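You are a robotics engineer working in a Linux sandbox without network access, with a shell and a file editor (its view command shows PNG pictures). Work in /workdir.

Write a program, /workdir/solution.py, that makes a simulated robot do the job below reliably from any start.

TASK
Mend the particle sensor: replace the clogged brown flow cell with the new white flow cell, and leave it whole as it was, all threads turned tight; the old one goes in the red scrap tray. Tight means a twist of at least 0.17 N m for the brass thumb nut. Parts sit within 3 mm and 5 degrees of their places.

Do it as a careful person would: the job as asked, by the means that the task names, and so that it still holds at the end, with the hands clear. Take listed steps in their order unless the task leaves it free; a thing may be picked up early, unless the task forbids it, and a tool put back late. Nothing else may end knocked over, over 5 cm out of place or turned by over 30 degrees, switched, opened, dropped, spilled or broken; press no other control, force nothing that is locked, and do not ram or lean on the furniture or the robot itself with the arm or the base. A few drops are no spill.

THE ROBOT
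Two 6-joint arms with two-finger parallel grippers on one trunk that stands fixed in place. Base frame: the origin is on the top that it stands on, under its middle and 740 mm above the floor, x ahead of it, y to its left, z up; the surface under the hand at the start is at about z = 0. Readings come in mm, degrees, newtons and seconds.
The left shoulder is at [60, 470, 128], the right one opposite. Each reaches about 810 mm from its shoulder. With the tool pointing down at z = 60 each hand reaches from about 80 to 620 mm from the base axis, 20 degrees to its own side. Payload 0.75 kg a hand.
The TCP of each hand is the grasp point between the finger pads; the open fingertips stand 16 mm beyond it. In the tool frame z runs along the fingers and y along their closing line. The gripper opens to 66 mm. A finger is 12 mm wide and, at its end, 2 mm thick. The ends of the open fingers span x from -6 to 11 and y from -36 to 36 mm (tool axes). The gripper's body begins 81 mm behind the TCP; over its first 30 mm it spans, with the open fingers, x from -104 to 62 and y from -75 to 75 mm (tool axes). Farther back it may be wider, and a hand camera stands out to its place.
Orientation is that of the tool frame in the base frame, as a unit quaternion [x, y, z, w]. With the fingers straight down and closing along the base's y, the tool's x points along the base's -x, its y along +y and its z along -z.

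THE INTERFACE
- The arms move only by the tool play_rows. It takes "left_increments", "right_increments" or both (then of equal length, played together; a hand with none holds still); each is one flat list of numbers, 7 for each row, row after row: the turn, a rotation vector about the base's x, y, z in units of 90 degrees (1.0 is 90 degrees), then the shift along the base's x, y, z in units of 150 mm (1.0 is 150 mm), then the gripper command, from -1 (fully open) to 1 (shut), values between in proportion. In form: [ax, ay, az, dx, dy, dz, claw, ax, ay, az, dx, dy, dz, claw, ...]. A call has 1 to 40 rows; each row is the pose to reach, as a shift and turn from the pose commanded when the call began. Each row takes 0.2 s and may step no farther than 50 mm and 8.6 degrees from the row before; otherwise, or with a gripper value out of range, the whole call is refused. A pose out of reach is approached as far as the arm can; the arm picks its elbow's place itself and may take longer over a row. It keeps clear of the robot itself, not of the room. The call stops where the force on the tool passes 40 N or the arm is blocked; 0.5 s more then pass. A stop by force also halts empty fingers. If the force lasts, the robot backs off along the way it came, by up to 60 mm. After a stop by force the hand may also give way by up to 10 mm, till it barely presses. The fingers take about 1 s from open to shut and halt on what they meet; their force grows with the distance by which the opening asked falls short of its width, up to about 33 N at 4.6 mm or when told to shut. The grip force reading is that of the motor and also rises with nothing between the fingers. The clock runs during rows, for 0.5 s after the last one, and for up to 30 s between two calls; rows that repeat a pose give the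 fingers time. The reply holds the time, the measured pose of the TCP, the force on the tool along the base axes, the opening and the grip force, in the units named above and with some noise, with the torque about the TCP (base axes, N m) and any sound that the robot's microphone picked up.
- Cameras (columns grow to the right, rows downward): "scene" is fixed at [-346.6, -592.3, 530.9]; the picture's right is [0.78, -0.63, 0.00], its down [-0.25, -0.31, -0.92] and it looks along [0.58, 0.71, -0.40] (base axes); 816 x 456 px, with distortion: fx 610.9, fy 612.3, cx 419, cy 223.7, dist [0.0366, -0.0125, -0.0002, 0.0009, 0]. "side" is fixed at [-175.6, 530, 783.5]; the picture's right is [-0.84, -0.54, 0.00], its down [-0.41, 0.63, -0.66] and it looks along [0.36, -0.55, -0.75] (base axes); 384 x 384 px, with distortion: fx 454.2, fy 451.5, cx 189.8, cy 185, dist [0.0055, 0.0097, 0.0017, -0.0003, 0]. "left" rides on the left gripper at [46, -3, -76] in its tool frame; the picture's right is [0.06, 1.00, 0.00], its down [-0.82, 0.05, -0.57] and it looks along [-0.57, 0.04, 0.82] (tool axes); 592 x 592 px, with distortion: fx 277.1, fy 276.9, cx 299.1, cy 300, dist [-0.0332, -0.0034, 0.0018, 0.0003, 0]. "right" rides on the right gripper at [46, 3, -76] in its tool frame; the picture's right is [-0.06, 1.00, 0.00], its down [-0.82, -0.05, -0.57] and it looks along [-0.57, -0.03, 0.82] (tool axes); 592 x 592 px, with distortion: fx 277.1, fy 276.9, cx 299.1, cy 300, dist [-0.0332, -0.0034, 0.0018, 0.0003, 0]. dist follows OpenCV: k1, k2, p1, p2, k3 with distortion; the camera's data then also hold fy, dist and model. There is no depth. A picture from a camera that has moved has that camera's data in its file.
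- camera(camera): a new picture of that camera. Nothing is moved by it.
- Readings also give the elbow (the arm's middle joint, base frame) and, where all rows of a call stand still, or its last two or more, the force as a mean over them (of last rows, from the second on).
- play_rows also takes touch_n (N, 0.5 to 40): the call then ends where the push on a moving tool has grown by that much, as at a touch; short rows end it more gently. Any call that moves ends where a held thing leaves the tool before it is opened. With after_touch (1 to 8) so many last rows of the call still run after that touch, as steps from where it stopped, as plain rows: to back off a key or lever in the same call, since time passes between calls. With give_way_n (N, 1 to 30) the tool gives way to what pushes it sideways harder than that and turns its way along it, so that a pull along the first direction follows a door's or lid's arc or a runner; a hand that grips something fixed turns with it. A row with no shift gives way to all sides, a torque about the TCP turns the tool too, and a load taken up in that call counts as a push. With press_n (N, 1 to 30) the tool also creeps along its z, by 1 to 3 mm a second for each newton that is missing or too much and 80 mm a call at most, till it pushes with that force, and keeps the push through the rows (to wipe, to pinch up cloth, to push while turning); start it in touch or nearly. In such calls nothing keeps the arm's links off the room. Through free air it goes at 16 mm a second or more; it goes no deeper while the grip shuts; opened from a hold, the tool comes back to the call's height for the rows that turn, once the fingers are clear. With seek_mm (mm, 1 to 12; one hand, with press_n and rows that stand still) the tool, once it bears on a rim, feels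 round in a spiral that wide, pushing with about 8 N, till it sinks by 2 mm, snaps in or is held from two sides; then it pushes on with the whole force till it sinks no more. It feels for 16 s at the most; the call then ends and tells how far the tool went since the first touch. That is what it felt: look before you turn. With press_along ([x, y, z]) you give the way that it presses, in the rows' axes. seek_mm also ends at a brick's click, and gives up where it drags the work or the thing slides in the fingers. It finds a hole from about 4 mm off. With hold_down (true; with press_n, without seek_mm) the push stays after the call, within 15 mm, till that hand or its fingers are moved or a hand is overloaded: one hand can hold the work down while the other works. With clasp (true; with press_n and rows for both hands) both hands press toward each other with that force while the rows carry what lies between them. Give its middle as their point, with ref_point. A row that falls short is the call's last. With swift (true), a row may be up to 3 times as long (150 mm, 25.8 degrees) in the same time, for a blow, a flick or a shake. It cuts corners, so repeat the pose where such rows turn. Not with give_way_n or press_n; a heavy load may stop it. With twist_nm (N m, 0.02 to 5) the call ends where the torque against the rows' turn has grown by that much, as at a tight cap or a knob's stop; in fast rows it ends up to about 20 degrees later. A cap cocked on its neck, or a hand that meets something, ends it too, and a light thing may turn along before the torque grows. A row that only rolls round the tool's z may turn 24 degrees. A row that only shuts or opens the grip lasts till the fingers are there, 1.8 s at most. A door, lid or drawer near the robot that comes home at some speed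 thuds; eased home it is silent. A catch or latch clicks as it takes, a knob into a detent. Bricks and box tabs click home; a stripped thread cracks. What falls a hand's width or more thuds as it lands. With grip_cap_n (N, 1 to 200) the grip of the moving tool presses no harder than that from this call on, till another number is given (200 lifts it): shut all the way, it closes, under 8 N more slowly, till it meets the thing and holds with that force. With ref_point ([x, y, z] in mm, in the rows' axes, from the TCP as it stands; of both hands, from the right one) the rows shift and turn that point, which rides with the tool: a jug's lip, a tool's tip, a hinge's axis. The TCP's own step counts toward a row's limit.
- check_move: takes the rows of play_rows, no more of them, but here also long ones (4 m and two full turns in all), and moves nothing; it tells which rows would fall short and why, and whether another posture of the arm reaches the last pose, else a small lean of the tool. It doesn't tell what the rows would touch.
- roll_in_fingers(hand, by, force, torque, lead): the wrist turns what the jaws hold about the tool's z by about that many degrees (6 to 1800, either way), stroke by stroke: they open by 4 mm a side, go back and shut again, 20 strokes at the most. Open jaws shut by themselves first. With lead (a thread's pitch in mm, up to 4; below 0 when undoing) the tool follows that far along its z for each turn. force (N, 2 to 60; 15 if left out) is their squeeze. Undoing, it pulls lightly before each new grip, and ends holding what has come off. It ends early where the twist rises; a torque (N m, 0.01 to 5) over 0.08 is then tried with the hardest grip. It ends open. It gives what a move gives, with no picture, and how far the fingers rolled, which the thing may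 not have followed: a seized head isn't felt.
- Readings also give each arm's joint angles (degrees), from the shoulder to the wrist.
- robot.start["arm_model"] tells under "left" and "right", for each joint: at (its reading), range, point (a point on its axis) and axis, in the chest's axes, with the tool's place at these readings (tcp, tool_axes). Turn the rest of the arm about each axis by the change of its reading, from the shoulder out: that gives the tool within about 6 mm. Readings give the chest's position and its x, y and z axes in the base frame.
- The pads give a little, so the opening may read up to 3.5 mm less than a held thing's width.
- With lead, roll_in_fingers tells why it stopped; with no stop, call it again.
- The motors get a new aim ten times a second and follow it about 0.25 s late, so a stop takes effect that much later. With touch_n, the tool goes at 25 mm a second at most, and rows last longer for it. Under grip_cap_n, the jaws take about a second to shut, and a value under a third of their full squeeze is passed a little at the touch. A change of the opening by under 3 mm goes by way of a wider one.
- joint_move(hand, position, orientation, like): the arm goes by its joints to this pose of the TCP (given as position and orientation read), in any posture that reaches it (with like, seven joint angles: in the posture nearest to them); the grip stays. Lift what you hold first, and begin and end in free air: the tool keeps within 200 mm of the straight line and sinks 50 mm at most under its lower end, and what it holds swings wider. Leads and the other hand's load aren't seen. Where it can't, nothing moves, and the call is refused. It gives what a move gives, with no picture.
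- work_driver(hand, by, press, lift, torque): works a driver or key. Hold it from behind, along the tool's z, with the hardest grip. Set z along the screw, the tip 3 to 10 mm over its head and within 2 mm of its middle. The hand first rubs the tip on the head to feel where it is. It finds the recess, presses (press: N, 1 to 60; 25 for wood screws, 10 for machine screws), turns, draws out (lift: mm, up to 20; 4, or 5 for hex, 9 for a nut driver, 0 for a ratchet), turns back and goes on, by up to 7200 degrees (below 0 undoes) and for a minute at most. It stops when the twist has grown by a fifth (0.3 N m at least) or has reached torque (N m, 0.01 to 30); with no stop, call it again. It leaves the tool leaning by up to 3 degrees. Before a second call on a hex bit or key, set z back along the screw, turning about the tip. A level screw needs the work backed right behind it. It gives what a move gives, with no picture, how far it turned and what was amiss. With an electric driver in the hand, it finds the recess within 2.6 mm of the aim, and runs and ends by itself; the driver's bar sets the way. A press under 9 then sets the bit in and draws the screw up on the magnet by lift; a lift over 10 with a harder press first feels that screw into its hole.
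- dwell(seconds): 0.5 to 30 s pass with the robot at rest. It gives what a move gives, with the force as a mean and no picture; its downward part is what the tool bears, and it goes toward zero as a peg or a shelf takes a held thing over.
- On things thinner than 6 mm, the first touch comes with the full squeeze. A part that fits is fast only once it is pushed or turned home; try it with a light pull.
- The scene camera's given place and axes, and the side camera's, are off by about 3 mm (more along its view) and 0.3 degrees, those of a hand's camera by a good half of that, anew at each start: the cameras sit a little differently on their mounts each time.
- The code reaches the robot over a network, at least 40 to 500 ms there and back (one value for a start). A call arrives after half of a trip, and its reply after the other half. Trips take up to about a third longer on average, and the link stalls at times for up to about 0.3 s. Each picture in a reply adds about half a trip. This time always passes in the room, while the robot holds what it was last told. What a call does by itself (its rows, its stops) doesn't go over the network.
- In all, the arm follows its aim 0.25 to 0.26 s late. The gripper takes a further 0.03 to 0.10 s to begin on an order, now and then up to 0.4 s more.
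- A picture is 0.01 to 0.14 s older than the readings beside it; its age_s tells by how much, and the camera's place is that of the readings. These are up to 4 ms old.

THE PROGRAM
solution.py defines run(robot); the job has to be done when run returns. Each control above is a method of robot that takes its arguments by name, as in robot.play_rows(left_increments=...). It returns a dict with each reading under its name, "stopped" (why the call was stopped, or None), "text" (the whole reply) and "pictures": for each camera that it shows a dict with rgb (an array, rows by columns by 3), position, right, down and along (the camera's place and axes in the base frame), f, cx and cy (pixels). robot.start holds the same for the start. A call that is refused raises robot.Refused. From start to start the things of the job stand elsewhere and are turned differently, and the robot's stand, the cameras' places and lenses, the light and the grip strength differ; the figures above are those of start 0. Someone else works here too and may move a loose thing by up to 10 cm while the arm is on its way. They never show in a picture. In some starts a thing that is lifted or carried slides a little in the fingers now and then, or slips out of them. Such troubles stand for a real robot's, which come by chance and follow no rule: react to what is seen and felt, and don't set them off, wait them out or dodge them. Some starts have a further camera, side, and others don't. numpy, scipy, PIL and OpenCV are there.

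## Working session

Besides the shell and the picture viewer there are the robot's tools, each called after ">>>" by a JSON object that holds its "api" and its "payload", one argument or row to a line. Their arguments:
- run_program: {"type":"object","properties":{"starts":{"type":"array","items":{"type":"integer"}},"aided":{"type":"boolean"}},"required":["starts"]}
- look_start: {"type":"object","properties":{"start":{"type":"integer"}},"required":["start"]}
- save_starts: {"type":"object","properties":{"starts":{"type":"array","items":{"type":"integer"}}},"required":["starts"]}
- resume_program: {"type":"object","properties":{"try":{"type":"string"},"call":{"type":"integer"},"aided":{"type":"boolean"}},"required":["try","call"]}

Start 0 reads:
clock: 0.0
left_position: [320.4, 148.2, 251.8]
left_orientation: [0.003, 1.0, 0.006, -0.004]
left_ft_force: [-0.1, -1.0, -0.7]
left_wrist_torque: [0.01, 0.04, -0.03]
left_finger_gap: 66.0
left_gripper_force: 0.0
left_joint angles: [51.0, 11.9, 0.0, 70.0, 0.0, 99.0, 50.7]
left_elbow: [136.8, 374.7, 407.5]
right_position: [330.0, -123.7, 251.5]
right_orientation: [-0.003, 1.0, -0.006, -0.004]
right_ft_force: [-0.6, -0.4, -0.2]
right_wrist_torque: [0.0, -0.01, 0.01]
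right_finger_gap: 66.0
right_gripper_force: 0.1
right_joint angles: [52.1, 17.6, 0.0, 61.7, 0.0, 101.6, 51.7]
right_elbow: [154.0, -358.0, 393.9]
chest position: [-0.1, 0.0, 127.9]
chest axes: [[1.0, 0.0, 0.0], [0.0, 1.0, 0.0], [0.0, 0.0, 1.0]]
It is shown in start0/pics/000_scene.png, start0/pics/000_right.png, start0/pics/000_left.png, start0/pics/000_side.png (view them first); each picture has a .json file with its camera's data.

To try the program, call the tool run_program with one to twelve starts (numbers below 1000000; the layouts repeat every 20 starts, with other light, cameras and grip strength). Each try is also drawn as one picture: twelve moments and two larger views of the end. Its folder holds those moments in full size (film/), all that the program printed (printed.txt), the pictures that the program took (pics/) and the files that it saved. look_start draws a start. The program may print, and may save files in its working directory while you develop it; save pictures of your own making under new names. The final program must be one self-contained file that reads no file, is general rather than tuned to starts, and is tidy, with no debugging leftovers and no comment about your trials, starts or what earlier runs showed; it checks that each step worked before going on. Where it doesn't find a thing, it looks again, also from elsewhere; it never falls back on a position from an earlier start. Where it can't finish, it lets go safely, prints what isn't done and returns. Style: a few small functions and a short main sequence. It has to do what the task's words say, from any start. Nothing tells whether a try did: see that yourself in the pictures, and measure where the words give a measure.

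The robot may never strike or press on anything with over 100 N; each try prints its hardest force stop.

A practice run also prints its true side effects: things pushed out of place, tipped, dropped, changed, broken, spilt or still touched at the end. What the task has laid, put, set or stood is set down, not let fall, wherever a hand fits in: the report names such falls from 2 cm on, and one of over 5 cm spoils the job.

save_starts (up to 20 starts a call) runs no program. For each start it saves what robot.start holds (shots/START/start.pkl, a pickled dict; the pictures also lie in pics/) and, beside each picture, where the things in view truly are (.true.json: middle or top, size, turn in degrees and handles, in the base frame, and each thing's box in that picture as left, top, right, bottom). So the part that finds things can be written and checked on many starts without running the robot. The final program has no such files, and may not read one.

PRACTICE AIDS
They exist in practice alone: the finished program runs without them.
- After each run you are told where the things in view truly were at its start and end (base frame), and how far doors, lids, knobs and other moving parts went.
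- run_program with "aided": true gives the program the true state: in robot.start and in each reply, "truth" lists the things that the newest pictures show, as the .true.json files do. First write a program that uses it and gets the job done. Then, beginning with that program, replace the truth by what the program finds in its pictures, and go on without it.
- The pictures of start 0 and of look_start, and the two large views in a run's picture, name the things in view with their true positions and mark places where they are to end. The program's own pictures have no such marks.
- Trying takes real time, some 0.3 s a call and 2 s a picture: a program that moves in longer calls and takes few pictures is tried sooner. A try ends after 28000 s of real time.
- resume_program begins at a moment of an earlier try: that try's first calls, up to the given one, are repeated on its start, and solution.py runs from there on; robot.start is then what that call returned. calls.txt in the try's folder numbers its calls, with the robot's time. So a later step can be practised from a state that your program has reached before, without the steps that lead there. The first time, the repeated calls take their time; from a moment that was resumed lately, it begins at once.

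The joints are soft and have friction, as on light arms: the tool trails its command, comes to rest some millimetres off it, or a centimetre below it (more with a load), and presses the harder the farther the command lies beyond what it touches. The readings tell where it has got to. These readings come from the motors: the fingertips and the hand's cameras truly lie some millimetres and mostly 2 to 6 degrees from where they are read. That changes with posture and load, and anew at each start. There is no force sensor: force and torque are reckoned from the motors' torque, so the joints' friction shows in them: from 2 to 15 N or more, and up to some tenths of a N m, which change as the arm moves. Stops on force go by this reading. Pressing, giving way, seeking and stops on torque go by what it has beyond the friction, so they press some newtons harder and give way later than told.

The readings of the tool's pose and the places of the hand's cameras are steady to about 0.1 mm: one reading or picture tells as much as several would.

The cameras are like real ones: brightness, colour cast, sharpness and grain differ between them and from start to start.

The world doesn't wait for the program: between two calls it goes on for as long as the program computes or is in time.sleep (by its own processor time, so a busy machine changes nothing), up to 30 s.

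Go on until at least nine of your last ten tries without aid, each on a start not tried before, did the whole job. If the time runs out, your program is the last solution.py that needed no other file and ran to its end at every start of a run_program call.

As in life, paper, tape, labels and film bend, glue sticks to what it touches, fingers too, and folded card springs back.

```bash
cd /workdir; ls -laR . | head -50; for f in start0/pics/*.json; do echo $f; cat $f; echo; done; nproc; free -g; python3 --version
```

```text
.:
total 16
drwxr-xr-x  4 agent agent 4096 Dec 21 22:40 .
drwxr-xr-x 22 root  root  4096 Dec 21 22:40 ..
drwxr-xr-x  2 agent agent 4096 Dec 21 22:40 pics
drwxr-xr-x  3 agent agent 4096 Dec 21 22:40 start0

./pics:
total 8
drwxr-xr-x 2 agent agent 4096 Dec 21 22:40 .
drwxr-xr-x 4 agent agent 4096 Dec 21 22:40 ..

./start0:
total 12
drwxr-xr-x 3 agent agent 4096 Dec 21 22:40 .
drwxr-xr-x 4 agent agent 4096 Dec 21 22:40 ..
drwxr-xr-x 2 agent agent 4096 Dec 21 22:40 pics

./start0/pics:
total 1492
drwxr-xr-x 2 agent agent   4096 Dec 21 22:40 .
drwxr-xr-x 3 agent agent   4096 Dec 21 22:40 ..
-rw-r--r-- 1 agent agent    274 Jan  1  1970 000_left.json
-rw-r--r-- 1 agent agent 384576 Jan  1  1970 000_left.png
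-rw-r--r-- 1 agent agent    277 Jan  1  1970 000_right.json
-rw-r--r-- 1 agent agent 406394 Jan  1  1970 000_right.png
-rw-r--r-- 1 agent agent    276 Jan  1  1970 000_scene.json
-rw-r--r-- 1 agent agent 490089 Jan  1  1970 000_scene.png
-rw-r--r-- 1 agent agent    274 Jan  1  1970 000_side.json
-rw-r--r-- 1 agent agent 213234 Jan  1  1970 000_side.png
start0/pics/000_left.json
{"position": [274.7, 144.0, 328.1], "right": [-0.0542, 0.9985, 0.0127], "down": [0.8221, 0.0374, 0.5681], "along": [0.5667, 0.0412, -0.8229], "f": 277.1, "cx": 299.1, "cy": 300.0, "fy": 276.9, "dist": [-0.0332, -0.0034, 0.0018, 0.0003, 0], "model": "radial", "age_s": 0.067}
start0/pics/000_right.json
{"position": [284.7, -120.3, 327.3], "right": [0.0554, 0.9983, -0.0142], "down": [0.8221, -0.0375, 0.5681], "along": [0.5667, -0.0431, -0.8228], "f": 277.1, "cx": 299.1, "cy": 300.0, "fy": 276.9, "dist": [-0.0332, -0.0034, 0.0018, 0.0003, 0], "model": "radial", "age_s": 0.086}
start0/pics/000_scene.json
{"position": [-346.6, -592.3, 530.9], "right": [0.7762, -0.6305, 0.0], "down": [-0.2539, -0.3126, -0.9153], "along": [0.5771, 0.7105, -0.4027], "f": 610.9, "cx": 419.0, "cy": 223.7, "fy": 612.3, "dist": [0.0366, -0.0125, -0.0002, 0.0009, 0], "model": "radial", "age_s": 0.079}
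start0/pics/000_side.json
{"position": [-175.6, 530.0, 783.5], "right": [-0.8398, -0.5429, 0.0], "down": [-0.4098, 0.6338, -0.656], "along": [0.3562, -0.5509, -0.7548], "f": 454.2, "cx": 189.8, "cy": 185.0, "fy": 451.5, "dist": [0.0055, 0.0097, 0.0017, -0.0003, 0], "model": "radial", "age_s": 0.083}
2
               total        used        free      shared  buff/cache   available
Mem:               3           0           3           0           0           3
Swap:              0           0           0
Python 3.13.15
```

View /workdir/start0/pics/000_scene.png

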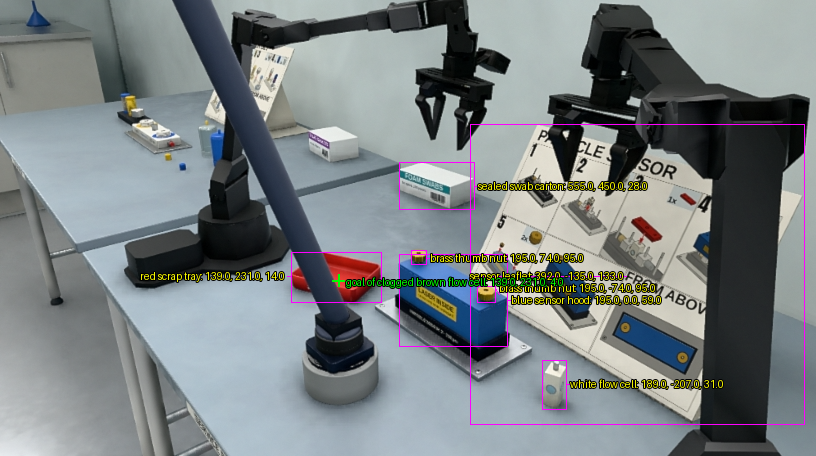

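View /workdir/start0/pics/000_right.png

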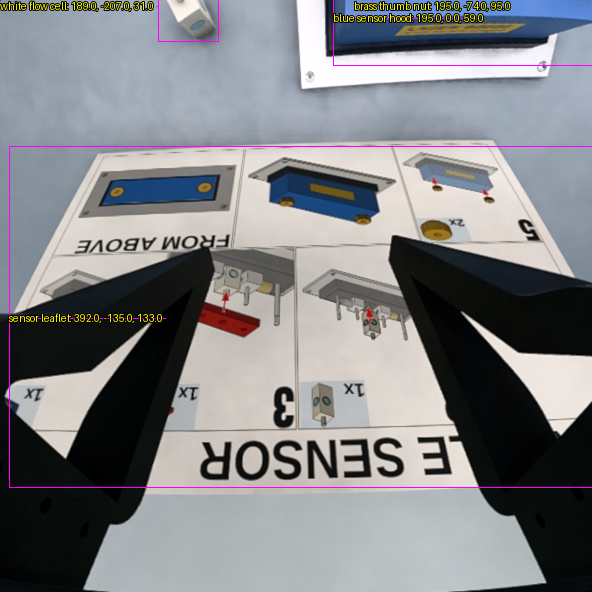

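View /workdir/start0/pics/000_left.png

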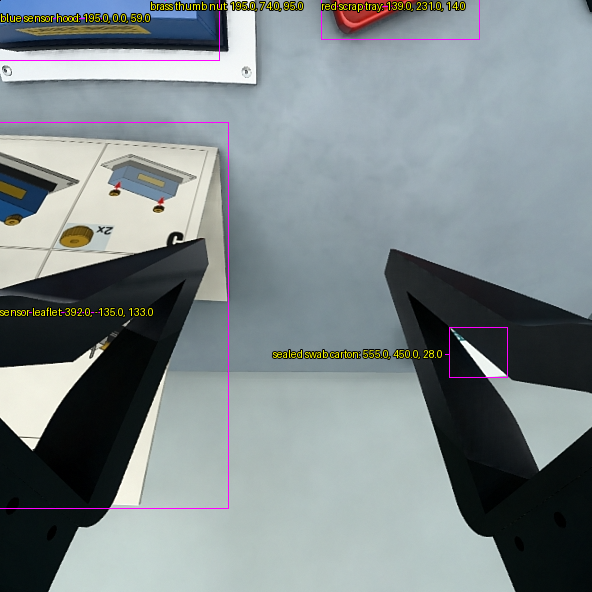

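View /workdir/start0/pics/000_side.png

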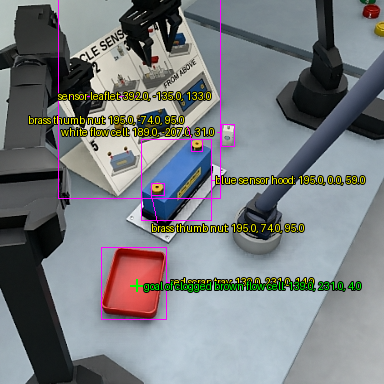

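>>> {"api": "save_starts", "payload": {
  "starts": [0,1,2,3,4,5,6,7,8,9,10,11,12,13,14,15,16,17,18,19]
}}

```text
shots/0: start.pkl, pics/000_scene.true.json, pics/000_right.true.json, pics/000_left.true.json, pics/000_side.true.json
shots/1: start.pkl, pics/000_scene.true.json, pics/000_right.true.json, pics/000_left.true.json, pics/000_side.true.json
shots/2: start.pkl, pics/000_scene.true.json, pics/000_right.true.json, pics/000_left.true.json, pics/000_side.true.json
shots/3: start.pkl, pics/000_scene.true.json, pics/000_right.true.json, pics/000_left.true.json, pics/000_side.true.json
shots/4: start.pkl, pics/000_scene.true.json, pics/000_right.true.json, pics/000_left.true.json, pics/000_side.true.json
shots/5: start.pkl, pics/000_scene.true.json, pics/000_right.true.json, pics/000_left.true.json, pics/000_side.true.json
shots/6: start.pkl, pics/000_scene.true.json, pics/000_right.true.json, pics/000_left.true.json, pics/000_side.true.json
shots/7: start.pkl, pics/000_scene.true.json, pics/000_right.true.json, pics/000_left.true.json, pics/000_side.true.json
shots/8: start.pkl, pics/000_scene.true.json, pics/000_right.true.json, pics/000_left.true.json, pics/000_side.true.json
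shots/9: start.pkl, pics/000_scene.true.json, pics/000_right.true.json, pics/000_left.true.json, pics/000_side.true.json
shots/10: start.pkl, pics/000_scene.true.json, pics/000_right.true.json, pics/000_left.true.json, pics/000_side.true.json
shots/11: start.pkl, pics/000_scene.true.json, pics/000_right.true.json, pics/000_left.true.json, pics/000_side.true.json
shots/12: start.pkl, pics/000_scene.true.json, pics/000_right.true.json, pics/000_left.true.json, pics/000_side.true.json
shots/13: start.pkl, pics/000_scene.true.json, pics/000_right.true.json, pics/000_left.true.json, pics/000_side.true.json
shots/14: start.pkl, pics/000_scene.true.json, pics/000_right.true.json, pics/000_left.true.json, pics/000_side.true.json
shots/15: start.pkl, pics/000_scene.true.json, pics/000_right.true.json, pics/000_left.true.json, pics/000_side.true.json
shots/16: start.pkl, pics/000_scene.true.json, pics/000_right.true.json, pics/000_left.true.json, pics/000_side.true.json
shots/17: start.pkl, pics/000_scene.true.json, pics/000_right.true.json, pics/000_left.true.json, pics/000_side.true.json
shots/18: start.pkl, pics/000_scene.true.json, pics/000_right.true.json, pics/000_left.true.json, pics/000_side.true.json
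shots/19: start.pkl, pics/000_scene.true.json, pics/000_right.true.json, pics/000_left.true.json, pics/000_side.true.json
```

```bash
cd /workdir; ls shots/0 shots/0/pics; cat shots/0/pics/000_scene.true.json; echo; python3 -c "
import pickle,pprint
s=pickle.load(open('shots/0/start.pkl','rb'))
for k,v in s.items():
    if k=='pictures':
        for c,p in v.items(): print(c,{a:(b if a!='rgb' else b.shape) for a,b in p.items()})
    else: print(k,':',v)
"; pip list 2>/dev/null
```

```text
shots/0:
pics
start.pkl

shots/0/pics:
000_left.json
000_left.png
000_left.true.json
000_right.json
000_right.png
000_right.true.json
000_scene.json
000_scene.png
000_scene.true.json
000_side.json
000_side.png
000_side.true.json
{"time_s": 0.0, "things": [{"name": "white flow cell", "centre": [189.0, -207.0, 31.0], "size": [24.0, 20.0, 62.0], "yaw": 20.0, "tilt": 0, "foot_top_z": [0.0, 62.0], "box": [542, 360, 566, 409]}, {"name": "blue sensor hood", "centre": [195.0, 0.0, 59.0], "size": [180.0, 56.0, 58.0], "yaw": -90.0, "tilt": 0, "foot_top_z": [30.0, 88.0], "box": [399, 254, 507, 346]}, {"name": "brass thumb nut", "centre": [195.0, 74.0, 95.0], "size": [25.0, 25.0, 15.0], "yaw": -90.0, "tilt": 0, "foot_top_z": [88.0, 103.0], "box": [411, 250, 426, 264]}, {"name": "brass thumb nut", "centre": [195.0, -74.0, 95.0], "size": [25.0, 25.0, 15.0], "yaw": -90.0, "tilt": 0, "foot_top_z": [88.0, 103.0], "box": [477, 286, 495, 302]}, {"name": "scrap", "top": [139.0, 231.0, 4.0], "size": [124.0, 94.0], "yaw": -64.0}, {"name": "sensor leaflet", "centre": [392.0, -135.0, 133.0], "size": [420.0, 193.0, 265.0], "yaw": -92.0, "tilt": 0, "foot_top_z": [0.0, 265.0], "box": [470, 124, 804, 424]}, {"name": "red scrap tray", "centre": [139.0, 231.0, 14.0], "size": [130.0, 100.0, 28.0], "yaw": -64.0, "tilt":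 0, "foot_top_z": [0.0, 28.0], "box": [291, 252, 381, 302]}, {"name": "sealed swab carton", "centre": [555.0, 450.0, 28.0], "size": [170.0, 80.0, 55.0], "yaw": -85.0, "tilt": 0, "foot_top_z": [0.0, 55.0], "box": [399, 162, 474, 209]}]}
stopped : None
text : clock: 0.0
left_position: [320.4, 148.2, 251.8]
left_orientation: [0.003, 1.0, 0.006, -0.004]
left_ft_force: [-0.1, -1.0, -0.7]
left_wrist_torque: [0.01, 0.04, -0.03]
left_finger_gap: 66.0
left_gripper_force: 0.0
left_joint angles: [51.0, 11.9, 0.0, 70.0, 0.0, 99.0, 50.7]
left_elbow: [136.8, 374.7, 407.5]
right_position: [330.0, -123.7, 251.5]
right_orientation: [-0.003, 1.0, -0.006, -0.004]
right_ft_force: [-0.6, -0.4, -0.2]
right_wrist_torque: [0.0, -0.01, 0.01]
right_finger_gap: 66.0
right_gripper_force: 0.1
right_joint angles: [52.1, 17.6, 0.0, 61.7, 0.0, 101.6, 51.7]
right_elbow: [154.0, -358.0, 393.9]
chest position: [-0.1, 0.0, 127.9]
chest axes: [[1.0, 0.0, 0.0], [0.0, 1.0, 0.0], [0.0, 0.0, 1.0]]
clock : 0.0
left_position : [320.4, 148.2, 251.8]
left_orientation : [0.003, 1.0, 0.006, -0.004]
left_ft_force : [-0.1, -1.0, -0.7]
left_wrist_torque : [0.01, 0.04, -0.03]
left_finger_gap : 66.0
left_gripper_force : 0.0
left_joint angles : [51.0, 11.9, 0.0, 70.0, 0.0, 99.0, 50.7]
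left_elbow : [136.8, 374.7, 407.5]
right_position : [330.0, -123.7, 251.5]
right_orientation : [-0.003, 1.0, -0.006, -0.004]
right_ft_force : [-0.6, -0.4, -0.2]
right_wrist_torque : [0.0, -0.01, 0.01]
right_finger_gap : 66.0
right_gripper_force : 0.1
right_joint angles : [52.1, 17.6, 0.0, 61.7, 0.0, 101.6, 51.7]
right_elbow : [154.0, -358.0, 393.9]
chest position : [-0.1, 0.0, 127.9]
chest axes : [[1.0, 0.0, 0.0], [0.0, 1.0, 0.0], [0.0, 0.0, 1.0]]
scene {'position': array([-346.6, -592.3,  530.9]), 'right': array([ 0.7762, -0.6305,  0.    ]), 'down': array([-0.2539, -0.3126, -0.9153]), 'along': array([ 0.5771,  0.7105, -0.4027]), 'f': 610.9, 'cx': 419.0, 'cy': 223.7, 'fy': 612.3, 'dist': array([ 0.0366, -0.0125, -0.0002,  0.0009,  0.    ]), 'model': 'radial', 'age_s': 0.079, 'rgb': (456, 816, 3)}
right {'position': array([ 284.7, -120.3,  327.3]), 'right': array([ 0.0554,  0.9983, -0.0142]), 'down': array([ 0.8221, -0.0375,  0.5681]), 'along': array([ 0.5667, -0.0431, -0.8228]), 'f': 277.1, 'cx': 299.1, 'cy': 300.0, 'fy': 276.9, 'dist': array([-0.0332, -0.0034,  0.0018,  0.0003,  0.    ]), 'model': 'radial', 'age_s': 0.086, 'rgb': (592, 592, 3)}
left {'position': array([274.7, 144. , 328.1]), 'right': array([-0.0542,  0.9985,  0.0127]), 'down': array([0.8221, 0.0374, 0.5681]), 'along': array([ 0.5667,  0.0412, -0.8229]), 'f': 277.1, 'cx': 299.1, 'cy': 300.0, 'fy': 276.9, 'dist': array([-0.0332, -0.0034,  0.0018,  0.0003,  0.    ]), 'model': 'radial', 'age_s': 0.067, 'rgb': (592, 592, 3)}
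side {'position': array([-175.6,  530. ,  783.5]), 'right': array([-0.8398, -0.5429,  0.    ]), 'down': array([-0.4098,  0.6338, -0.656 ]), 'along': array([ 0.3562, -0.5509, -0.7548]), 'f': 454.2, 'cx': 189.8, 'cy': 185.0, 'fy': 451.5, 'dist': array([ 0.0055,  0.0097,  0.0017, -0.0003,  0.    ]), 'model': 'radial', 'age_s': 0.083, 'rgb': (384, 384, 3)}
arm_model : {'left': {'at': [51.05, 11.89, 0.0, 70.02, -0.04, 99.02, 50.73], 'range': [[-175.0, 175.0], [-104.0, 70.0], [0.0, 0.0], [2.0, 178.0], [-175.0, 175.0], [-105.0, 126.0], [-175.0, 175.0]], 'point': [[60.0, 470.0, -48.0], [60.0, 470.0, 0.0], [60.0, 470.0, 0.0], [135.5, 376.6, 281.3], [260.0, 222.6, 309.5], [322.2, 145.6, 323.5], [321.2, 147.0, 218.8]], 'axis': [[0.0, 0.0, -1.0], [0.7777, 0.6287, 0.0], [0.0, 0.0, 0.0], [0.7777, 0.6287, 0.0], [-0.6224, 0.77, -0.1407], [0.7776, 0.6287, 0.0006], [0.0097, -0.013, 0.9999]], 'slides': [False, False, False, False, False, False, False], 'tcp': [320.4, 148.2, 123.8], 'tool_axes': [[-1.0, 0.0046, 0.009], [0.0047, 0.9999, 0.0129], [-0.0089, 0.013, -0.9999]]}, 'right': {'at': [52.06, 17.61, 0.0, 61.74, -0.01, 101.58, 51.69], 'range': [[-175.0, 175.0], [-104.0, 70.0], [0.0, 0.0], [2.0, 178.0], [-175.0, 175.0], [-105.0, 126.0], [-175.0, 175.0]], 'point': [[60.0, -470.0, -48.0], [60.0, -470.0, 0.0], [60.0, -470.0, 0.0], [150.7, -353.6, 268.0], [271.6, -198.6, 304.9], [332.0, -121.1, 323.4], [331.0, -122.5, 218.7]], 'axis': [[0.0, 0.0, 1.0], [-0.7887, 0.6148, 0.0], [0.0, 0.0, 0.0], [-0.7887, 0.6148, 0.0], [0.6042, 0.7751, 0.1848], [-0.7886, 0.6149, -0.0002], [-0.0098, -0.0129, -0.9999]], 'slides': [False, False, False, False, False, False, False], 'tcp': [330.1, -123.7, 123.7], 'tool_axes': [[-0.9999, -0.0055, 0.0091], [-0.0057, 0.9999, -0.0129], [-0.009, -0.0129, -0.9999]]}}
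```

```bash
cd /workdir; python3 -c "
import json,glob
for i in range(20):
    d={}
    for f in sorted(glob.glob(f'shots/{i}/pics/*.true.json')):
        j=json.load(open(f))
        L=j if isinstance(j,list) else j.get('things',j)
        for t in L:
            k=json.dumps({a:b for a,b in t.items() if 'box' not in a})
            d[k]=1
    print(i)
    for k in sorted(d): print('   ',k)
"

```

```text
0
    {"name": "blue sensor hood", "centre": [195.0, 0.0, 59.0], "size": [180.0, 56.0, 58.0], "yaw": -90.0, "tilt": 0, "foot_top_z": [30.0, 88.0]}
    {"name": "brass thumb nut", "centre": [195.0, -74.0, 95.0], "size": [25.0, 25.0, 15.0], "yaw": -90.0, "tilt": 0, "foot_top_z": [88.0, 103.0]}
    {"name": "brass thumb nut", "centre": [195.0, 74.0, 95.0], "size": [25.0, 25.0, 15.0], "yaw": -90.0, "tilt": 0, "foot_top_z": [88.0, 103.0]}
    {"name": "red scrap tray", "centre": [139.0, 231.0, 14.0], "size": [130.0, 100.0, 28.0], "yaw": -64.0, "tilt": 0, "foot_top_z": [0.0, 28.0]}
    {"name": "scrap", "top": [139.0, 231.0, 4.0], "size": [124.0, 94.0], "yaw": -64.0}
    {"name": "sealed swab carton", "centre": [555.0, 450.0, 28.0], "size": [170.0, 80.0, 55.0], "yaw": -85.0, "tilt": 0, "foot_top_z": [0.0, 55.0]}
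    {"name": "sensor leaflet", "centre": [392.0, -135.0, 133.0], "size": [420.0, 193.0, 265.0], "yaw": -92.0, "tilt": 0, "foot_top_z": [0.0, 265.0]}
    {"name": "white flow cell", "centre": [189.0, -207.0, 31.0], "size": [24.0, 20.0, 62.0], "yaw": 20.0, "tilt": 0, "foot_top_z": [0.0, 62.0]}
1
    {"name": "blue sensor hood", "centre": [195.0, -100.0, 59.0], "size": [180.0, 56.0, 58.0], "yaw": -90.0, "tilt": 0, "foot_top_z": [30.0, 88.0]}
    {"name": "brass thumb nut", "centre": [195.0, -174.0, 95.0], "size": [25.0, 25.0, 15.0], "yaw": -90.0, "tilt": 0, "foot_top_z": [88.0, 103.0]}
    {"name": "brass thumb nut", "centre": [195.0, -26.0, 95.0], "size": [25.0, 25.0, 15.0], "yaw": -90.0, "tilt": 0, "foot_top_z": [88.0, 103.0]}
    {"name": "red scrap tray", "centre": [246.0, 187.0, 14.0], "size": [130.0, 100.0, 28.0], "yaw": -86.0, "tilt": 0, "foot_top_z": [0.0, 28.0]}
    {"name": "scrap", "top": [246.0, 187.0, 4.0], "size": [124.0, 94.0], "yaw": -86.0}
    {"name": "sealed gasket carton", "centre": [545.0, 790.0, 30.0], "size": [140.0, 90.0, 60.0], "yaw": -96.0, "tilt": 0, "foot_top_z": [0.0, 60.0]}
    {"name": "sealed swab carton", "centre": [555.0, 350.0, 28.0], "size": [170.0, 80.0, 55.0], "yaw": -85.0, "tilt": 0, "foot_top_z": [0.0, 55.0]}
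    {"name": "sensor leaflet", "centre": [450.0, -147.0, 133.0], "size": [420.0, 193.0, 265.0], "yaw": -83.0, "tilt": 0, "foot_top_z": [0.0, 265.0]}
    {"name": "white flow cell", "centre": [152.0, -310.0, 31.0], "size": [24.0, 20.0, 62.0], "yaw": -152.0, "tilt": 0, "foot_top_z": [0.0, 62.0]}
2
    {"name": "blue sensor hood", "centre": [245.0, -50.0, 59.0], "size": [180.0, 56.0, 58.0], "yaw": -90.0, "tilt": 0, "foot_top_z": [30.0, 88.0]}
    {"name": "brass thumb nut", "centre": [245.0, -124.0, 95.0], "size": [25.0, 25.0, 15.0], "yaw": -90.0, "tilt": 0, "foot_top_z": [88.0, 103.0]}
    {"name": "brass thumb nut", "centre": [245.0, 24.0, 95.0], "size": [25.0, 25.0, 15.0], "yaw": -90.0, "tilt": 0, "foot_top_z": [88.0, 103.0]}
    {"name": "red scrap tray", "centre": [126.0, 197.0, 14.0], "size": [130.0, 100.0, 28.0], "yaw": -65.0, "tilt": 0, "foot_top_z": [0.0, 28.0]}
    {"name": "scrap", "top": [126.0, 197.0, 4.0], "size": [124.0, 94.0], "yaw": -65.0}
    {"name": "sensor leaflet", "centre": [490.0, -4.0, 133.0], "size": [420.0, 193.0, 265.0], "yaw": -92.0, "tilt": 0, "foot_top_z": [0.0, 265.0]}
    {"name": "white flow cell", "centre": [237.0, -207.0, 31.0], "size": [24.0, 20.0, 62.0], "yaw": 85.0, "tilt": 0, "foot_top_z": [0.0, 62.0]}
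3
    {"name": "blue sensor hood", "centre": [295.0, -100.0, 59.0], "size": [180.0, 56.0, 58.0], "yaw": -90.0, "tilt": 0, "foot_top_z": [30.0, 88.0]}
    {"name": "brass thumb nut", "centre": [295.0, -174.0, 95.0], "size": [25.0, 25.0, 15.0], "yaw": -90.0, "tilt": 0, "foot_top_z": [88.0, 103.0]}
    {"name": "brass thumb nut", "centre": [295.0, -26.0, 95.0], "size": [25.0, 25.0, 15.0], "yaw": -90.0, "tilt": 0, "foot_top_z": [88.0, 103.0]}
    {"name": "red scrap tray", "centre": [312.0, 148.0, 14.0], "size": [130.0, 100.0, 28.0], "yaw": -78.0, "tilt": 0, "foot_top_z": [0.0, 28.0]}
    {"name": "scrap", "top": [312.0, 148.0, 4.0], "size": [124.0, 94.0], "yaw": -78.0}
    {"name": "sealed swab carton", "centre": [655.0, 350.0, 28.0], "size": [170.0, 80.0, 55.0], "yaw": -85.0, "tilt": 0, "foot_top_z": [0.0, 55.0]}
    {"name": "sensor leaflet", "centre": [528.0, -118.0, 133.0], "size": [420.0, 193.0, 265.0], "yaw": -94.0, "tilt": 0, "foot_top_z": [0.0, 265.0]}
    {"name": "white flow cell", "centre": [99.0, -118.0, 31.0], "size": [24.0, 20.0, 62.0], "yaw": 162.0, "tilt": 0, "foot_top_z": [0.0, 62.0]}
4
    {"name": "blue sensor hood", "centre": [145.0, -50.0, 59.0], "size": [180.0, 56.0, 58.0], "yaw": -90.0, "tilt": 0, "foot_top_z": [30.0, 88.0]}
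    {"name": "brass thumb nut", "centre": [145.0, -124.0, 95.0], "size": [25.0, 25.0, 15.0], "yaw": -90.0, "tilt": 0, "foot_top_z": [88.0, 103.0]}
    {"name": "brass thumb nut", "centre": [145.0, 24.0, 95.0], "size": [25.0, 25.0, 15.0], "yaw": -90.0, "tilt": 0, "foot_top_z": [88.0, 103.0]}
    {"name": "red scrap tray", "centre": [112.0, 286.0, 14.0], "size": [130.0, 100.0, 28.0], "yaw": -70.0, "tilt": 0, "foot_top_z": [0.0, 28.0]}
    {"name": "scrap", "top": [112.0, 286.0, 4.0], "size": [124.0, 94.0], "yaw": -70.0}
    {"name": "sealed swab carton", "centre": [505.0, 400.0, 28.0], "size": [170.0, 80.0, 55.0], "yaw": -85.0, "tilt": 0, "foot_top_z": [0.0, 55.0]}
    {"name": "sensor leaflet", "centre": [394.0, -177.0, 133.0], "size": [420.0, 193.0, 265.0], "yaw": -80.0, "tilt": 0, "foot_top_z": [0.0, 265.0]}
    {"name": "white flow cell", "centre": [38.0, -251.0, 31.0], "size": [24.0, 20.0, 62.0], "yaw": 166.0, "tilt": 0, "foot_top_z": [0.0, 62.0]}
5
    {"name": "blue sensor hood", "centre": [245.0, -100.0, 59.0], "size": [180.0, 56.0, 58.0], "yaw": -90.0, "tilt": 0, "foot_top_z": [30.0, 88.0]}
    {"name": "brass thumb nut", "centre": [245.0, -174.0, 95.0], "size": [25.0, 25.0, 15.0], "yaw": -90.0, "tilt": 0, "foot_top_z": [88.0, 103.0]}
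    {"name": "brass thumb nut", "centre": [245.0, -26.0, 95.0], "size": [25.0, 25.0, 15.0], "yaw": -90.0, "tilt": 0, "foot_top_z": [88.0, 103.0]}
    {"name": "red scrap tray", "centre": [131.0, 192.0, 14.0], "size": [130.0, 100.0, 28.0], "yaw": -52.0, "tilt": 0, "foot_top_z": [0.0, 28.0]}
    {"name": "scrap", "top": [131.0, 192.0, 4.0], "size": [124.0, 94.0], "yaw": -52.0}
    {"name": "sensor leaflet", "centre": [558.0, -178.0, 133.0], "size": [420.0, 193.0, 265.0], "yaw": -87.0, "tilt": 0, "foot_top_z": [0.0, 265.0]}
    {"name": "white flow cell", "centre": [224.0, -309.0, 31.0], "size": [24.0, 20.0, 62.0], "yaw": 141.0, "tilt": 0, "foot_top_z": [0.0, 62.0]}
6
    {"name": "blue sensor hood", "centre": [145.0, 0.0, 59.0], "size": [180.0, 56.0, 58.0], "yaw": -90.0, "tilt": 0, "foot_top_z": [30.0, 88.0]}
    {"name": "brass thumb nut", "centre": [145.0, -74.0, 95.0], "size": [25.0, 25.0, 15.0], "yaw": -90.0, "tilt": 0, "foot_top_z": [88.0, 103.0]}
    {"name": "brass thumb nut", "centre": [145.0, 74.0, 95.0], "size": [25.0, 25.0, 15.0], "yaw": -90.0, "tilt": 0, "foot_top_z": [88.0, 103.0]}
    {"name": "red scrap tray", "centre": [46.0, 259.0, 14.0], "size": [130.0, 100.0, 28.0], "yaw": -116.0, "tilt": 0, "foot_top_z": [0.0, 28.0]}
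    {"name": "scrap", "top": [46.0, 259.0, 4.0], "size": [124.0, 94.0], "yaw": -116.0}
    {"name": "sealed swab carton", "centre": [505.0, 450.0, 28.0], "size": [170.0, 80.0, 55.0], "yaw": -85.0, "tilt": 0, "foot_top_z": [0.0, 55.0]}
    {"name": "sensor leaflet", "centre": [354.0, -87.0, 133.0], "size": [420.0, 193.0, 265.0], "yaw": -97.0, "tilt": 0, "foot_top_z": [0.0, 265.0]}
    {"name": "white flow cell", "centre": [82.0, -194.0, 31.0], "size": [24.0, 20.0, 62.0], "yaw": -38.0, "tilt": 0, "foot_top_z": [0.0, 62.0]}
7
    {"name": "blue sensor hood", "centre": [245.0, 50.0, 59.0], "size": [180.0, 56.0, 58.0], "yaw": -90.0, "tilt": 0, "foot_top_z": [30.0, 88.0]}
    {"name": "brass thumb nut", "centre": [245.0, -24.0, 95.0], "size": [25.0, 25.0, 15.0], "yaw": -90.0, "tilt": 0, "foot_top_z": [88.0, 103.0]}
    {"name": "brass thumb nut", "centre": [245.0, 124.0, 95.0], "size": [25.0, 25.0, 15.0], "yaw": -90.0, "tilt": 0, "foot_top_z": [88.0, 103.0]}
    {"name": "red scrap tray", "centre": [253.0, 314.0, 14.0], "size": [130.0, 100.0, 28.0], "yaw": -113.0, "tilt": 0, "foot_top_z": [0.0, 28.0]}
    {"name": "scrap", "top": [253.0, 314.0, 4.0], "size": [124.0, 94.0], "yaw": -113.0}
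    {"name": "sensor leaflet", "centre": [507.0, 63.0, 133.0], "size": [420.0, 193.0, 265.0], "yaw": -80.0, "tilt": 0, "foot_top_z": [0.0, 265.0]}
    {"name": "white flow cell", "centre": [174.0, -282.0, 31.0], "size": [24.0, 20.0, 62.0], "yaw": 31.0, "tilt": 0, "foot_top_z": [0.0, 62.0]}
8
    {"name": "blue sensor hood", "centre": [195.0, 0.0, 59.0], "size": [180.0, 56.0, 58.0], "yaw": -90.0, "tilt": 0, "foot_top_z": [30.0, 88.0]}
    {"name": "brass thumb nut", "centre": [195.0, -74.0, 95.0], "size": [25.0, 25.0, 15.0], "yaw": -90.0, "tilt": 0, "foot_top_z": [88.0, 103.0]}
    {"name": "brass thumb nut", "centre": [195.0, 74.0, 95.0], "size": [25.0, 25.0, 15.0], "yaw": -90.0, "tilt": 0, "foot_top_z": [88.0, 103.0]}
    {"name": "red scrap tray", "centre": [106.0, 201.0, 14.0], "size": [130.0, 100.0, 28.0], "yaw": -70.0, "tilt": 0, "foot_top_z": [0.0, 28.0]}
    {"name": "scrap", "top": [106.0, 201.0, 4.0], "size": [124.0, 94.0], "yaw": -70.0}
    {"name": "sealed swab carton", "centre": [555.0, 450.0, 28.0], "size": [170.0, 80.0, 55.0], "yaw": -85.0, "tilt": 0, "foot_top_z": [0.0, 55.0]}
    {"name": "sensor leaflet", "centre": [479.0, 62.0, 133.0], "size": [420.0, 193.0, 265.0], "yaw": -92.0, "tilt": 0, "foot_top_z": [0.0, 265.0]}
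    {"name": "white flow cell", "centre": [323.0, -52.0, 31.0], "size": [24.0, 20.0, 62.0], "yaw": -30.0, "tilt": 0, "foot_top_z": [0.0, 62.0]}
9
    {"name": "blue sensor hood", "centre": [145.0, 50.0, 59.0], "size": [180.0, 56.0, 58.0], "yaw": -90.0, "tilt": 0, "foot_top_z": [30.0, 88.0]}
    {"name": "brass thumb nut", "centre": [145.0, -24.0, 95.0], "size": [25.0, 25.0, 15.0], "yaw": -90.0, "tilt": 0, "foot_top_z": [88.0, 103.0]}
    {"name": "brass thumb nut", "centre": [145.0, 124.0, 95.0], "size": [25.0, 25.0, 15.0], "yaw": -90.0, "tilt": 0, "foot_top_z": [88.0, 103.0]}
    {"name": "red scrap tray", "centre": [283.0, 350.0, 14.0], "size": [130.0, 100.0, 28.0], "yaw": -128.0, "tilt": 0, "foot_top_z": [0.0, 28.0]}
    {"name": "scrap", "top": [283.0, 350.0, 4.0], "size": [124.0, 94.0], "yaw": -128.0}
    {"name": "sealed swab carton", "centre": [505.0, 500.0, 28.0], "size": [170.0, 80.0, 55.0], "yaw": -85.0, "tilt": 0, "foot_top_z": [0.0, 55.0]}
    {"name": "white flow cell", "centre": [160.0, -88.0, 31.0], "size": [24.0, 20.0, 62.0], "yaw": 14.0, "tilt": 0, "foot_top_z": [0.0, 62.0]}
10
    {"name": "blue sensor hood", "centre": [145.0, -100.0, 59.0], "size": [180.0, 56.0, 58.0], "yaw": -90.0, "tilt": 0, "foot_top_z": [30.0, 88.0]}
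    {"name": "brass thumb nut", "centre": [145.0, -174.0, 95.0], "size": [25.0, 25.0, 15.0], "yaw": -90.0, "tilt": 0, "foot_top_z": [88.0, 103.0]}
    {"name": "brass thumb nut", "centre": [145.0, -26.0, 95.0], "size": [25.0, 25.0, 15.0], "yaw": -90.0, "tilt": 0, "foot_top_z": [88.0, 103.0]}
    {"name": "red scrap tray", "centre": [163.0, 195.0, 14.0], "size": [130.0, 100.0, 28.0], "yaw": -74.0, "tilt": 0, "foot_top_z": [0.0, 28.0]}
    {"name": "scrap", "top": [163.0, 195.0, 4.0], "size": [124.0, 94.0], "yaw": -74.0}
    {"name": "sealed swab carton", "centre": [505.0, 350.0, 28.0], "size": [170.0, 80.0, 55.0], "yaw": -85.0, "tilt": 0, "foot_top_z": [0.0, 55.0]}
    {"name": "sensor leaflet", "centre": [436.0, -34.0, 133.0], "size": [420.0, 193.0, 265.0], "yaw": -92.0, "tilt": 0, "foot_top_z": [0.0, 265.0]}
    {"name": "white flow cell", "centre": [158.0, 48.0, 31.0], "size": [24.0, 20.0, 62.0], "yaw": -179.0, "tilt": 0, "foot_top_z": [0.0, 62.0]}
11
    {"name": "blue sensor hood", "centre": [145.0, -50.0, 59.0], "size": [180.0, 56.0, 58.0], "yaw": -90.0, "tilt": 0, "foot_top_z": [30.0, 88.0]}
    {"name": "brass thumb nut", "centre": [145.0, -124.0, 95.0], "size": [25.0, 25.0, 15.0], "yaw": -90.0, "tilt": 0, "foot_top_z": [88.0, 103.0]}
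    {"name": "brass thumb nut", "centre": [145.0, 24.0, 95.0], "size": [25.0, 25.0, 15.0], "yaw": -90.0, "tilt": 0, "foot_top_z": [88.0, 103.0]}
    {"name": "red scrap tray", "centre": [139.0, 170.0, 14.0], "size": [130.0, 100.0, 28.0], "yaw": -98.0, "tilt": 0, "foot_top_z": [0.0, 28.0]}
    {"name": "scrap", "top": [139.0, 170.0, 4.0], "size": [124.0, 94.0], "yaw": -98.0}
    {"name": "sensor leaflet", "centre": [389.0, -147.0, 133.0], "size": [420.0, 193.0, 265.0], "yaw": -98.0, "tilt": 0, "foot_top_z": [0.0, 265.0]}
    {"name": "white flow cell", "centre": [150.0, -211.0, 31.0], "size": [24.0, 20.0, 62.0], "yaw": -123.0, "tilt": 0, "foot_top_z": [0.0, 62.0]}
12
    {"name": "blue sensor hood", "centre": [245.0, -50.0, 59.0], "size": [180.0, 56.0, 58.0], "yaw": -90.0, "tilt": 0, "foot_top_z": [30.0, 88.0]}
    {"name": "brass thumb nut", "centre": [245.0, -124.0, 95.0], "size": [25.0, 25.0, 15.0], "yaw": -90.0, "tilt": 0, "foot_top_z": [88.0, 103.0]}
    {"name": "brass thumb nut", "centre": [245.0, 24.0, 95.0], "size": [25.0, 25.0, 15.0], "yaw": -90.0, "tilt": 0, "foot_top_z": [88.0, 103.0]}
    {"name": "red scrap tray", "centre": [258.0, 274.0, 14.0], "size": [130.0, 100.0, 28.0], "yaw": -78.0, "tilt": 0, "foot_top_z": [0.0, 28.0]}
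    {"name": "scrap", "top": [258.0, 274.0, 4.0], "size": [124.0, 94.0], "yaw": -78.0}
    {"name": "sensor leaflet", "centre": [470.0, 14.0, 133.0], "size": [420.0, 193.0, 265.0], "yaw": -94.0, "tilt": 0, "foot_top_z": [0.0, 265.0]}
    {"name": "white flow cell", "centre": [114.0, -281.0, 31.0], "size": [24.0, 20.0, 62.0], "yaw": -123.0, "tilt": 0, "foot_top_z": [0.0, 62.0]}
13
    {"name": "blue sensor hood", "centre": [145.0, 50.0, 59.0], "size": [180.0, 56.0, 58.0], "yaw": -90.0, "tilt": 0, "foot_top_z": [30.0, 88.0]}
    {"name": "brass thumb nut", "centre": [145.0, -24.0, 95.0], "size": [25.0, 25.0, 15.0], "yaw": -90.0, "tilt": 0, "foot_top_z": [88.0, 103.0]}
    {"name": "brass thumb nut", "centre": [145.0, 124.0, 95.0], "size": [25.0, 25.0, 15.0], "yaw": -90.0, "tilt": 0, "foot_top_z": [88.0, 103.0]}
    {"name": "red scrap tray", "centre": [281.0, 371.0, 14.0], "size": [130.0, 100.0, 28.0], "yaw": -115.0, "tilt": 0, "foot_top_z": [0.0, 28.0]}
    {"name": "scrap", "top": [281.0, 371.0, 4.0], "size": [124.0, 94.0], "yaw": -115.0}
    {"name": "sealed swab carton", "centre": [505.0, 500.0, 28.0], "size": [170.0, 80.0, 55.0], "yaw": -85.0, "tilt": 0, "foot_top_z": [0.0, 55.0]}
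    {"name": "sensor leaflet", "centre": [429.0, 35.0, 133.0], "size": [420.0, 193.0, 265.0], "yaw": -87.0, "tilt": 0, "foot_top_z": [0.0, 265.0]}
    {"name": "white flow cell", "centre": [101.0, -162.0, 31.0], "size": [24.0, 20.0, 62.0], "yaw": 120.0, "tilt": 0, "foot_top_z": [0.0, 62.0]}
14
    {"name": "blue sensor hood", "centre": [295.0, 0.0, 59.0], "size": [180.0, 56.0, 58.0], "yaw": -90.0, "tilt": 0, "foot_top_z": [30.0, 88.0]}
    {"name": "brass thumb nut", "centre": [295.0, -74.0, 95.0], "size": [25.0, 25.0, 15.0], "yaw": -90.0, "tilt": 0, "foot_top_z": [88.0, 103.0]}
    {"name": "brass thumb nut", "centre": [295.0, 74.0, 95.0], "size": [25.0, 25.0, 15.0], "yaw": -90.0, "tilt": 0, "foot_top_z": [88.0, 103.0]}
    {"name": "red scrap tray", "centre": [210.0, 293.0, 14.0], "size": [130.0, 100.0, 28.0], "yaw": -71.0, "tilt": 0, "foot_top_z": [0.0, 28.0]}
    {"name": "scrap", "top": [210.0, 293.0, 4.0], "size": [124.0, 94.0], "yaw": -71.0}
    {"name": "sensor leaflet", "centre": [501.0, 10.0, 133.0], "size": [420.0, 193.0, 265.0], "yaw": -88.0, "tilt": 0, "foot_top_z": [0.0, 265.0]}
    {"name": "white flow cell", "centre": [222.0, -277.0, 31.0], "size": [24.0, 20.0, 62.0], "yaw": -114.0, "tilt": 0, "foot_top_z": [0.0, 62.0]}
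15
    {"name": "blue sensor hood", "centre": [195.0, 50.0, 59.0], "size": [180.0, 56.0, 58.0], "yaw": -90.0, "tilt": 0, "foot_top_z": [30.0, 88.0]}
    {"name": "brass thumb nut", "centre": [195.0, -24.0, 95.0], "size": [25.0, 25.0, 15.0], "yaw": -90.0, "tilt": 0, "foot_top_z": [88.0, 103.0]}
    {"name": "brass thumb nut", "centre": [195.0, 124.0, 95.0], "size": [25.0, 25.0, 15.0], "yaw": -90.0, "tilt": 0, "foot_top_z": [88.0, 103.0]}
    {"name": "red scrap tray", "centre": [182.0, 279.0, 14.0], "size": [130.0, 100.0, 28.0], "yaw": -56.0, "tilt": 0, "foot_top_z": [0.0, 28.0]}
    {"name": "scrap", "top": [182.0, 279.0, 4.0], "size": [124.0, 94.0], "yaw": -56.0}
    {"name": "sealed swab carton", "centre": [555.0, 500.0, 28.0], "size": [170.0, 80.0, 55.0], "yaw": -85.0, "tilt": 0, "foot_top_z": [0.0, 55.0]}
    {"name": "sensor leaflet", "centre": [466.0, 49.0, 133.0], "size": [420.0, 193.0, 265.0], "yaw": -90.0, "tilt": 0, "foot_top_z": [0.0, 265.0]}
    {"name": "white flow cell", "centre": [99.0, -113.0, 31.0], "size": [24.0, 20.0, 62.0], "yaw": -23.0, "tilt": 0, "foot_top_z": [0.0, 62.0]}
16
    {"name": "blue sensor hood", "centre": [145.0, -50.0, 59.0], "size": [180.0, 56.0, 58.0], "yaw": -90.0, "tilt": 0, "foot_top_z": [30.0, 88.0]}
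    {"name": "brass thumb nut", "centre": [145.0, -124.0, 95.0], "size": [25.0, 25.0, 15.0], "yaw": -90.0, "tilt": 0, "foot_top_z": [88.0, 103.0]}
    {"name": "brass thumb nut", "centre": [145.0, 24.0, 95.0], "size": [25.0, 25.0, 15.0], "yaw": -90.0, "tilt": 0, "foot_top_z": [88.0, 103.0]}
    {"name": "red scrap tray", "centre": [135.0, 277.0, 14.0], "size": [130.0, 100.0, 28.0], "yaw": -125.0, "tilt": 0, "foot_top_z": [0.0, 28.0]}
    {"name": "scrap", "top": [135.0, 277.0, 4.0], "size": [124.0, 94.0], "yaw": -125.0}
    {"name": "sensor leaflet", "centre": [427.0, -113.0, 133.0], "size": [420.0, 193.0, 265.0], "yaw": -75.0, "tilt": 0, "foot_top_z": [0.0, 265.0]}
    {"name": "white flow cell", "centre": [100.0, -244.0, 31.0], "size": [24.0, 20.0, 62.0], "yaw": 147.0, "tilt": 0, "foot_top_z": [0.0, 62.0]}
17
    {"name": "blue sensor hood", "centre": [195.0, 0.0, 59.0], "size": [180.0, 56.0, 58.0], "yaw": -90.0, "tilt": 0, "foot_top_z": [30.0, 88.0]}
    {"name": "brass thumb nut", "centre": [195.0, -74.0, 95.0], "size": [25.0, 25.0, 15.0], "yaw": -90.0, "tilt": 0, "foot_top_z": [88.0, 103.0]}
    {"name": "brass thumb nut", "centre": [195.0, 74.0, 95.0], "size": [25.0, 25.0, 15.0], "yaw": -90.0, "tilt": 0, "foot_top_z": [88.0, 103.0]}
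    {"name": "red scrap tray", "centre": [132.0, 202.0, 14.0], "size": [130.0, 100.0, 28.0], "yaw": -74.0, "tilt": 0, "foot_top_z": [0.0, 28.0]}
    {"name": "scrap", "top": [132.0, 202.0, 4.0], "size": [124.0, 94.0], "yaw": -74.0}
    {"name": "sealed swab carton", "centre": [555.0, 450.0, 28.0], "size": [170.0, 80.0, 55.0], "yaw": -85.0, "tilt": 0, "foot_top_z": [0.0, 55.0]}
    {"name": "sensor leaflet", "centre": [425.0, -59.0, 133.0], "size": [420.0, 193.0, 265.0], "yaw": -83.0, "tilt": 0, "foot_top_z": [0.0, 265.0]}
    {"name": "white flow cell", "centre": [145.0, -165.0, 31.0], "size": [24.0, 20.0, 62.0], "yaw": -134.0, "tilt": 0, "foot_top_z": [0.0, 62.0]}
18
    {"name": "blue sensor hood", "centre": [295.0, -100.0, 59.0], "size": [180.0, 56.0, 58.0], "yaw": -90.0, "tilt": 0, "foot_top_z": [30.0, 88.0]}
    {"name": "brass thumb nut", "centre": [295.0, -174.0, 95.0], "size": [25.0, 25.0, 15.0], "yaw": -90.0, "tilt": 0, "foot_top_z": [88.0, 103.0]}
    {"name": "brass thumb nut", "centre": [295.0, -26.0, 95.0], "size": [25.0, 25.0, 15.0], "yaw": -90.0, "tilt": 0, "foot_top_z": [88.0, 103.0]}
    {"name": "red scrap tray", "centre": [285.0, 224.0, 14.0], "size": [130.0, 100.0, 28.0], "yaw": -70.0, "tilt": 0, "foot_top_z": [0.0, 28.0]}
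    {"name": "scrap", "top": [285.0, 224.0, 4.0], "size": [124.0, 94.0], "yaw": -70.0}
    {"name": "sensor leaflet", "centre": [540.0, 19.0, 133.0], "size": [420.0, 193.0, 265.0], "yaw": -99.0, "tilt": 0, "foot_top_z": [0.0, 265.0]}
    {"name": "white flow cell", "centre": [171.0, -116.0, 31.0], "size": [24.0, 20.0, 62.0], "yaw": -87.0, "tilt": 0, "foot_top_z": [0.0, 62.0]}
19
    {"name": "blue sensor hood", "centre": [195.0, -100.0, 59.0], "size": [180.0, 56.0, 58.0], "yaw": -90.0, "tilt": 0, "foot_top_z": [30.0, 88.0]}
    {"name": "brass thumb nut", "centre": [195.0, -174.0, 95.0], "size": [25.0, 25.0, 15.0], "yaw": -90.0, "tilt": 0, "foot_top_z": [88.0, 103.0]}
    {"name": "brass thumb nut", "centre": [195.0, -26.0, 95.0], "size": [25.0, 25.0, 15.0], "yaw": -90.0, "tilt": 0, "foot_top_z": [88.0, 103.0]}
    {"name": "red scrap tray", "centre": [252.0, 243.0, 14.0], "size": [130.0, 100.0, 28.0], "yaw": -55.0, "tilt": 0, "foot_top_z": [0.0, 28.0]}
    {"name": "scrap", "top": [252.0, 243.0, 4.0], "size": [124.0, 94.0], "yaw": -55.0}
    {"name": "sealed gasket carton", "centre": [545.0, 790.0, 30.0], "size": [140.0, 90.0, 60.0], "yaw": -96.0, "tilt": 0, "foot_top_z": [0.0, 60.0]}
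    {"name": "sealed swab carton", "centre": [555.0, 350.0, 28.0], "size": [170.0, 80.0, 55.0], "yaw": -85.0, "tilt": 0, "foot_top_z": [0.0, 55.0]}
    {"name": "sensor leaflet", "centre": [522.0, -175.0, 133.0], "size": [420.0, 193.0, 265.0], "yaw": -93.0, "tilt": 0, "foot_top_z": [0.0, 265.0]}
    {"name": "white flow cell", "centre": [297.0, -97.0, 31.0], "size": [24.0, 20.0, 62.0], "yaw": -100.0, "tilt": 0, "foot_top_z": [0.0, 62.0]}
```

```bash
cd /workdir; mkdir -p v; python3 -c "
from PIL import Image
for g in range(2):
    W=Image.new('RGB',(816*2,456*3))
    for k in range(6):
        i=g*6+k
        W.paste(Image.open(f'shots/{i}/pics/000_scene.png'),((k%2)*816,(k//2)*456))
    W.save(f'v/scenes{g}.png')
"
```

```text
(no output)
```

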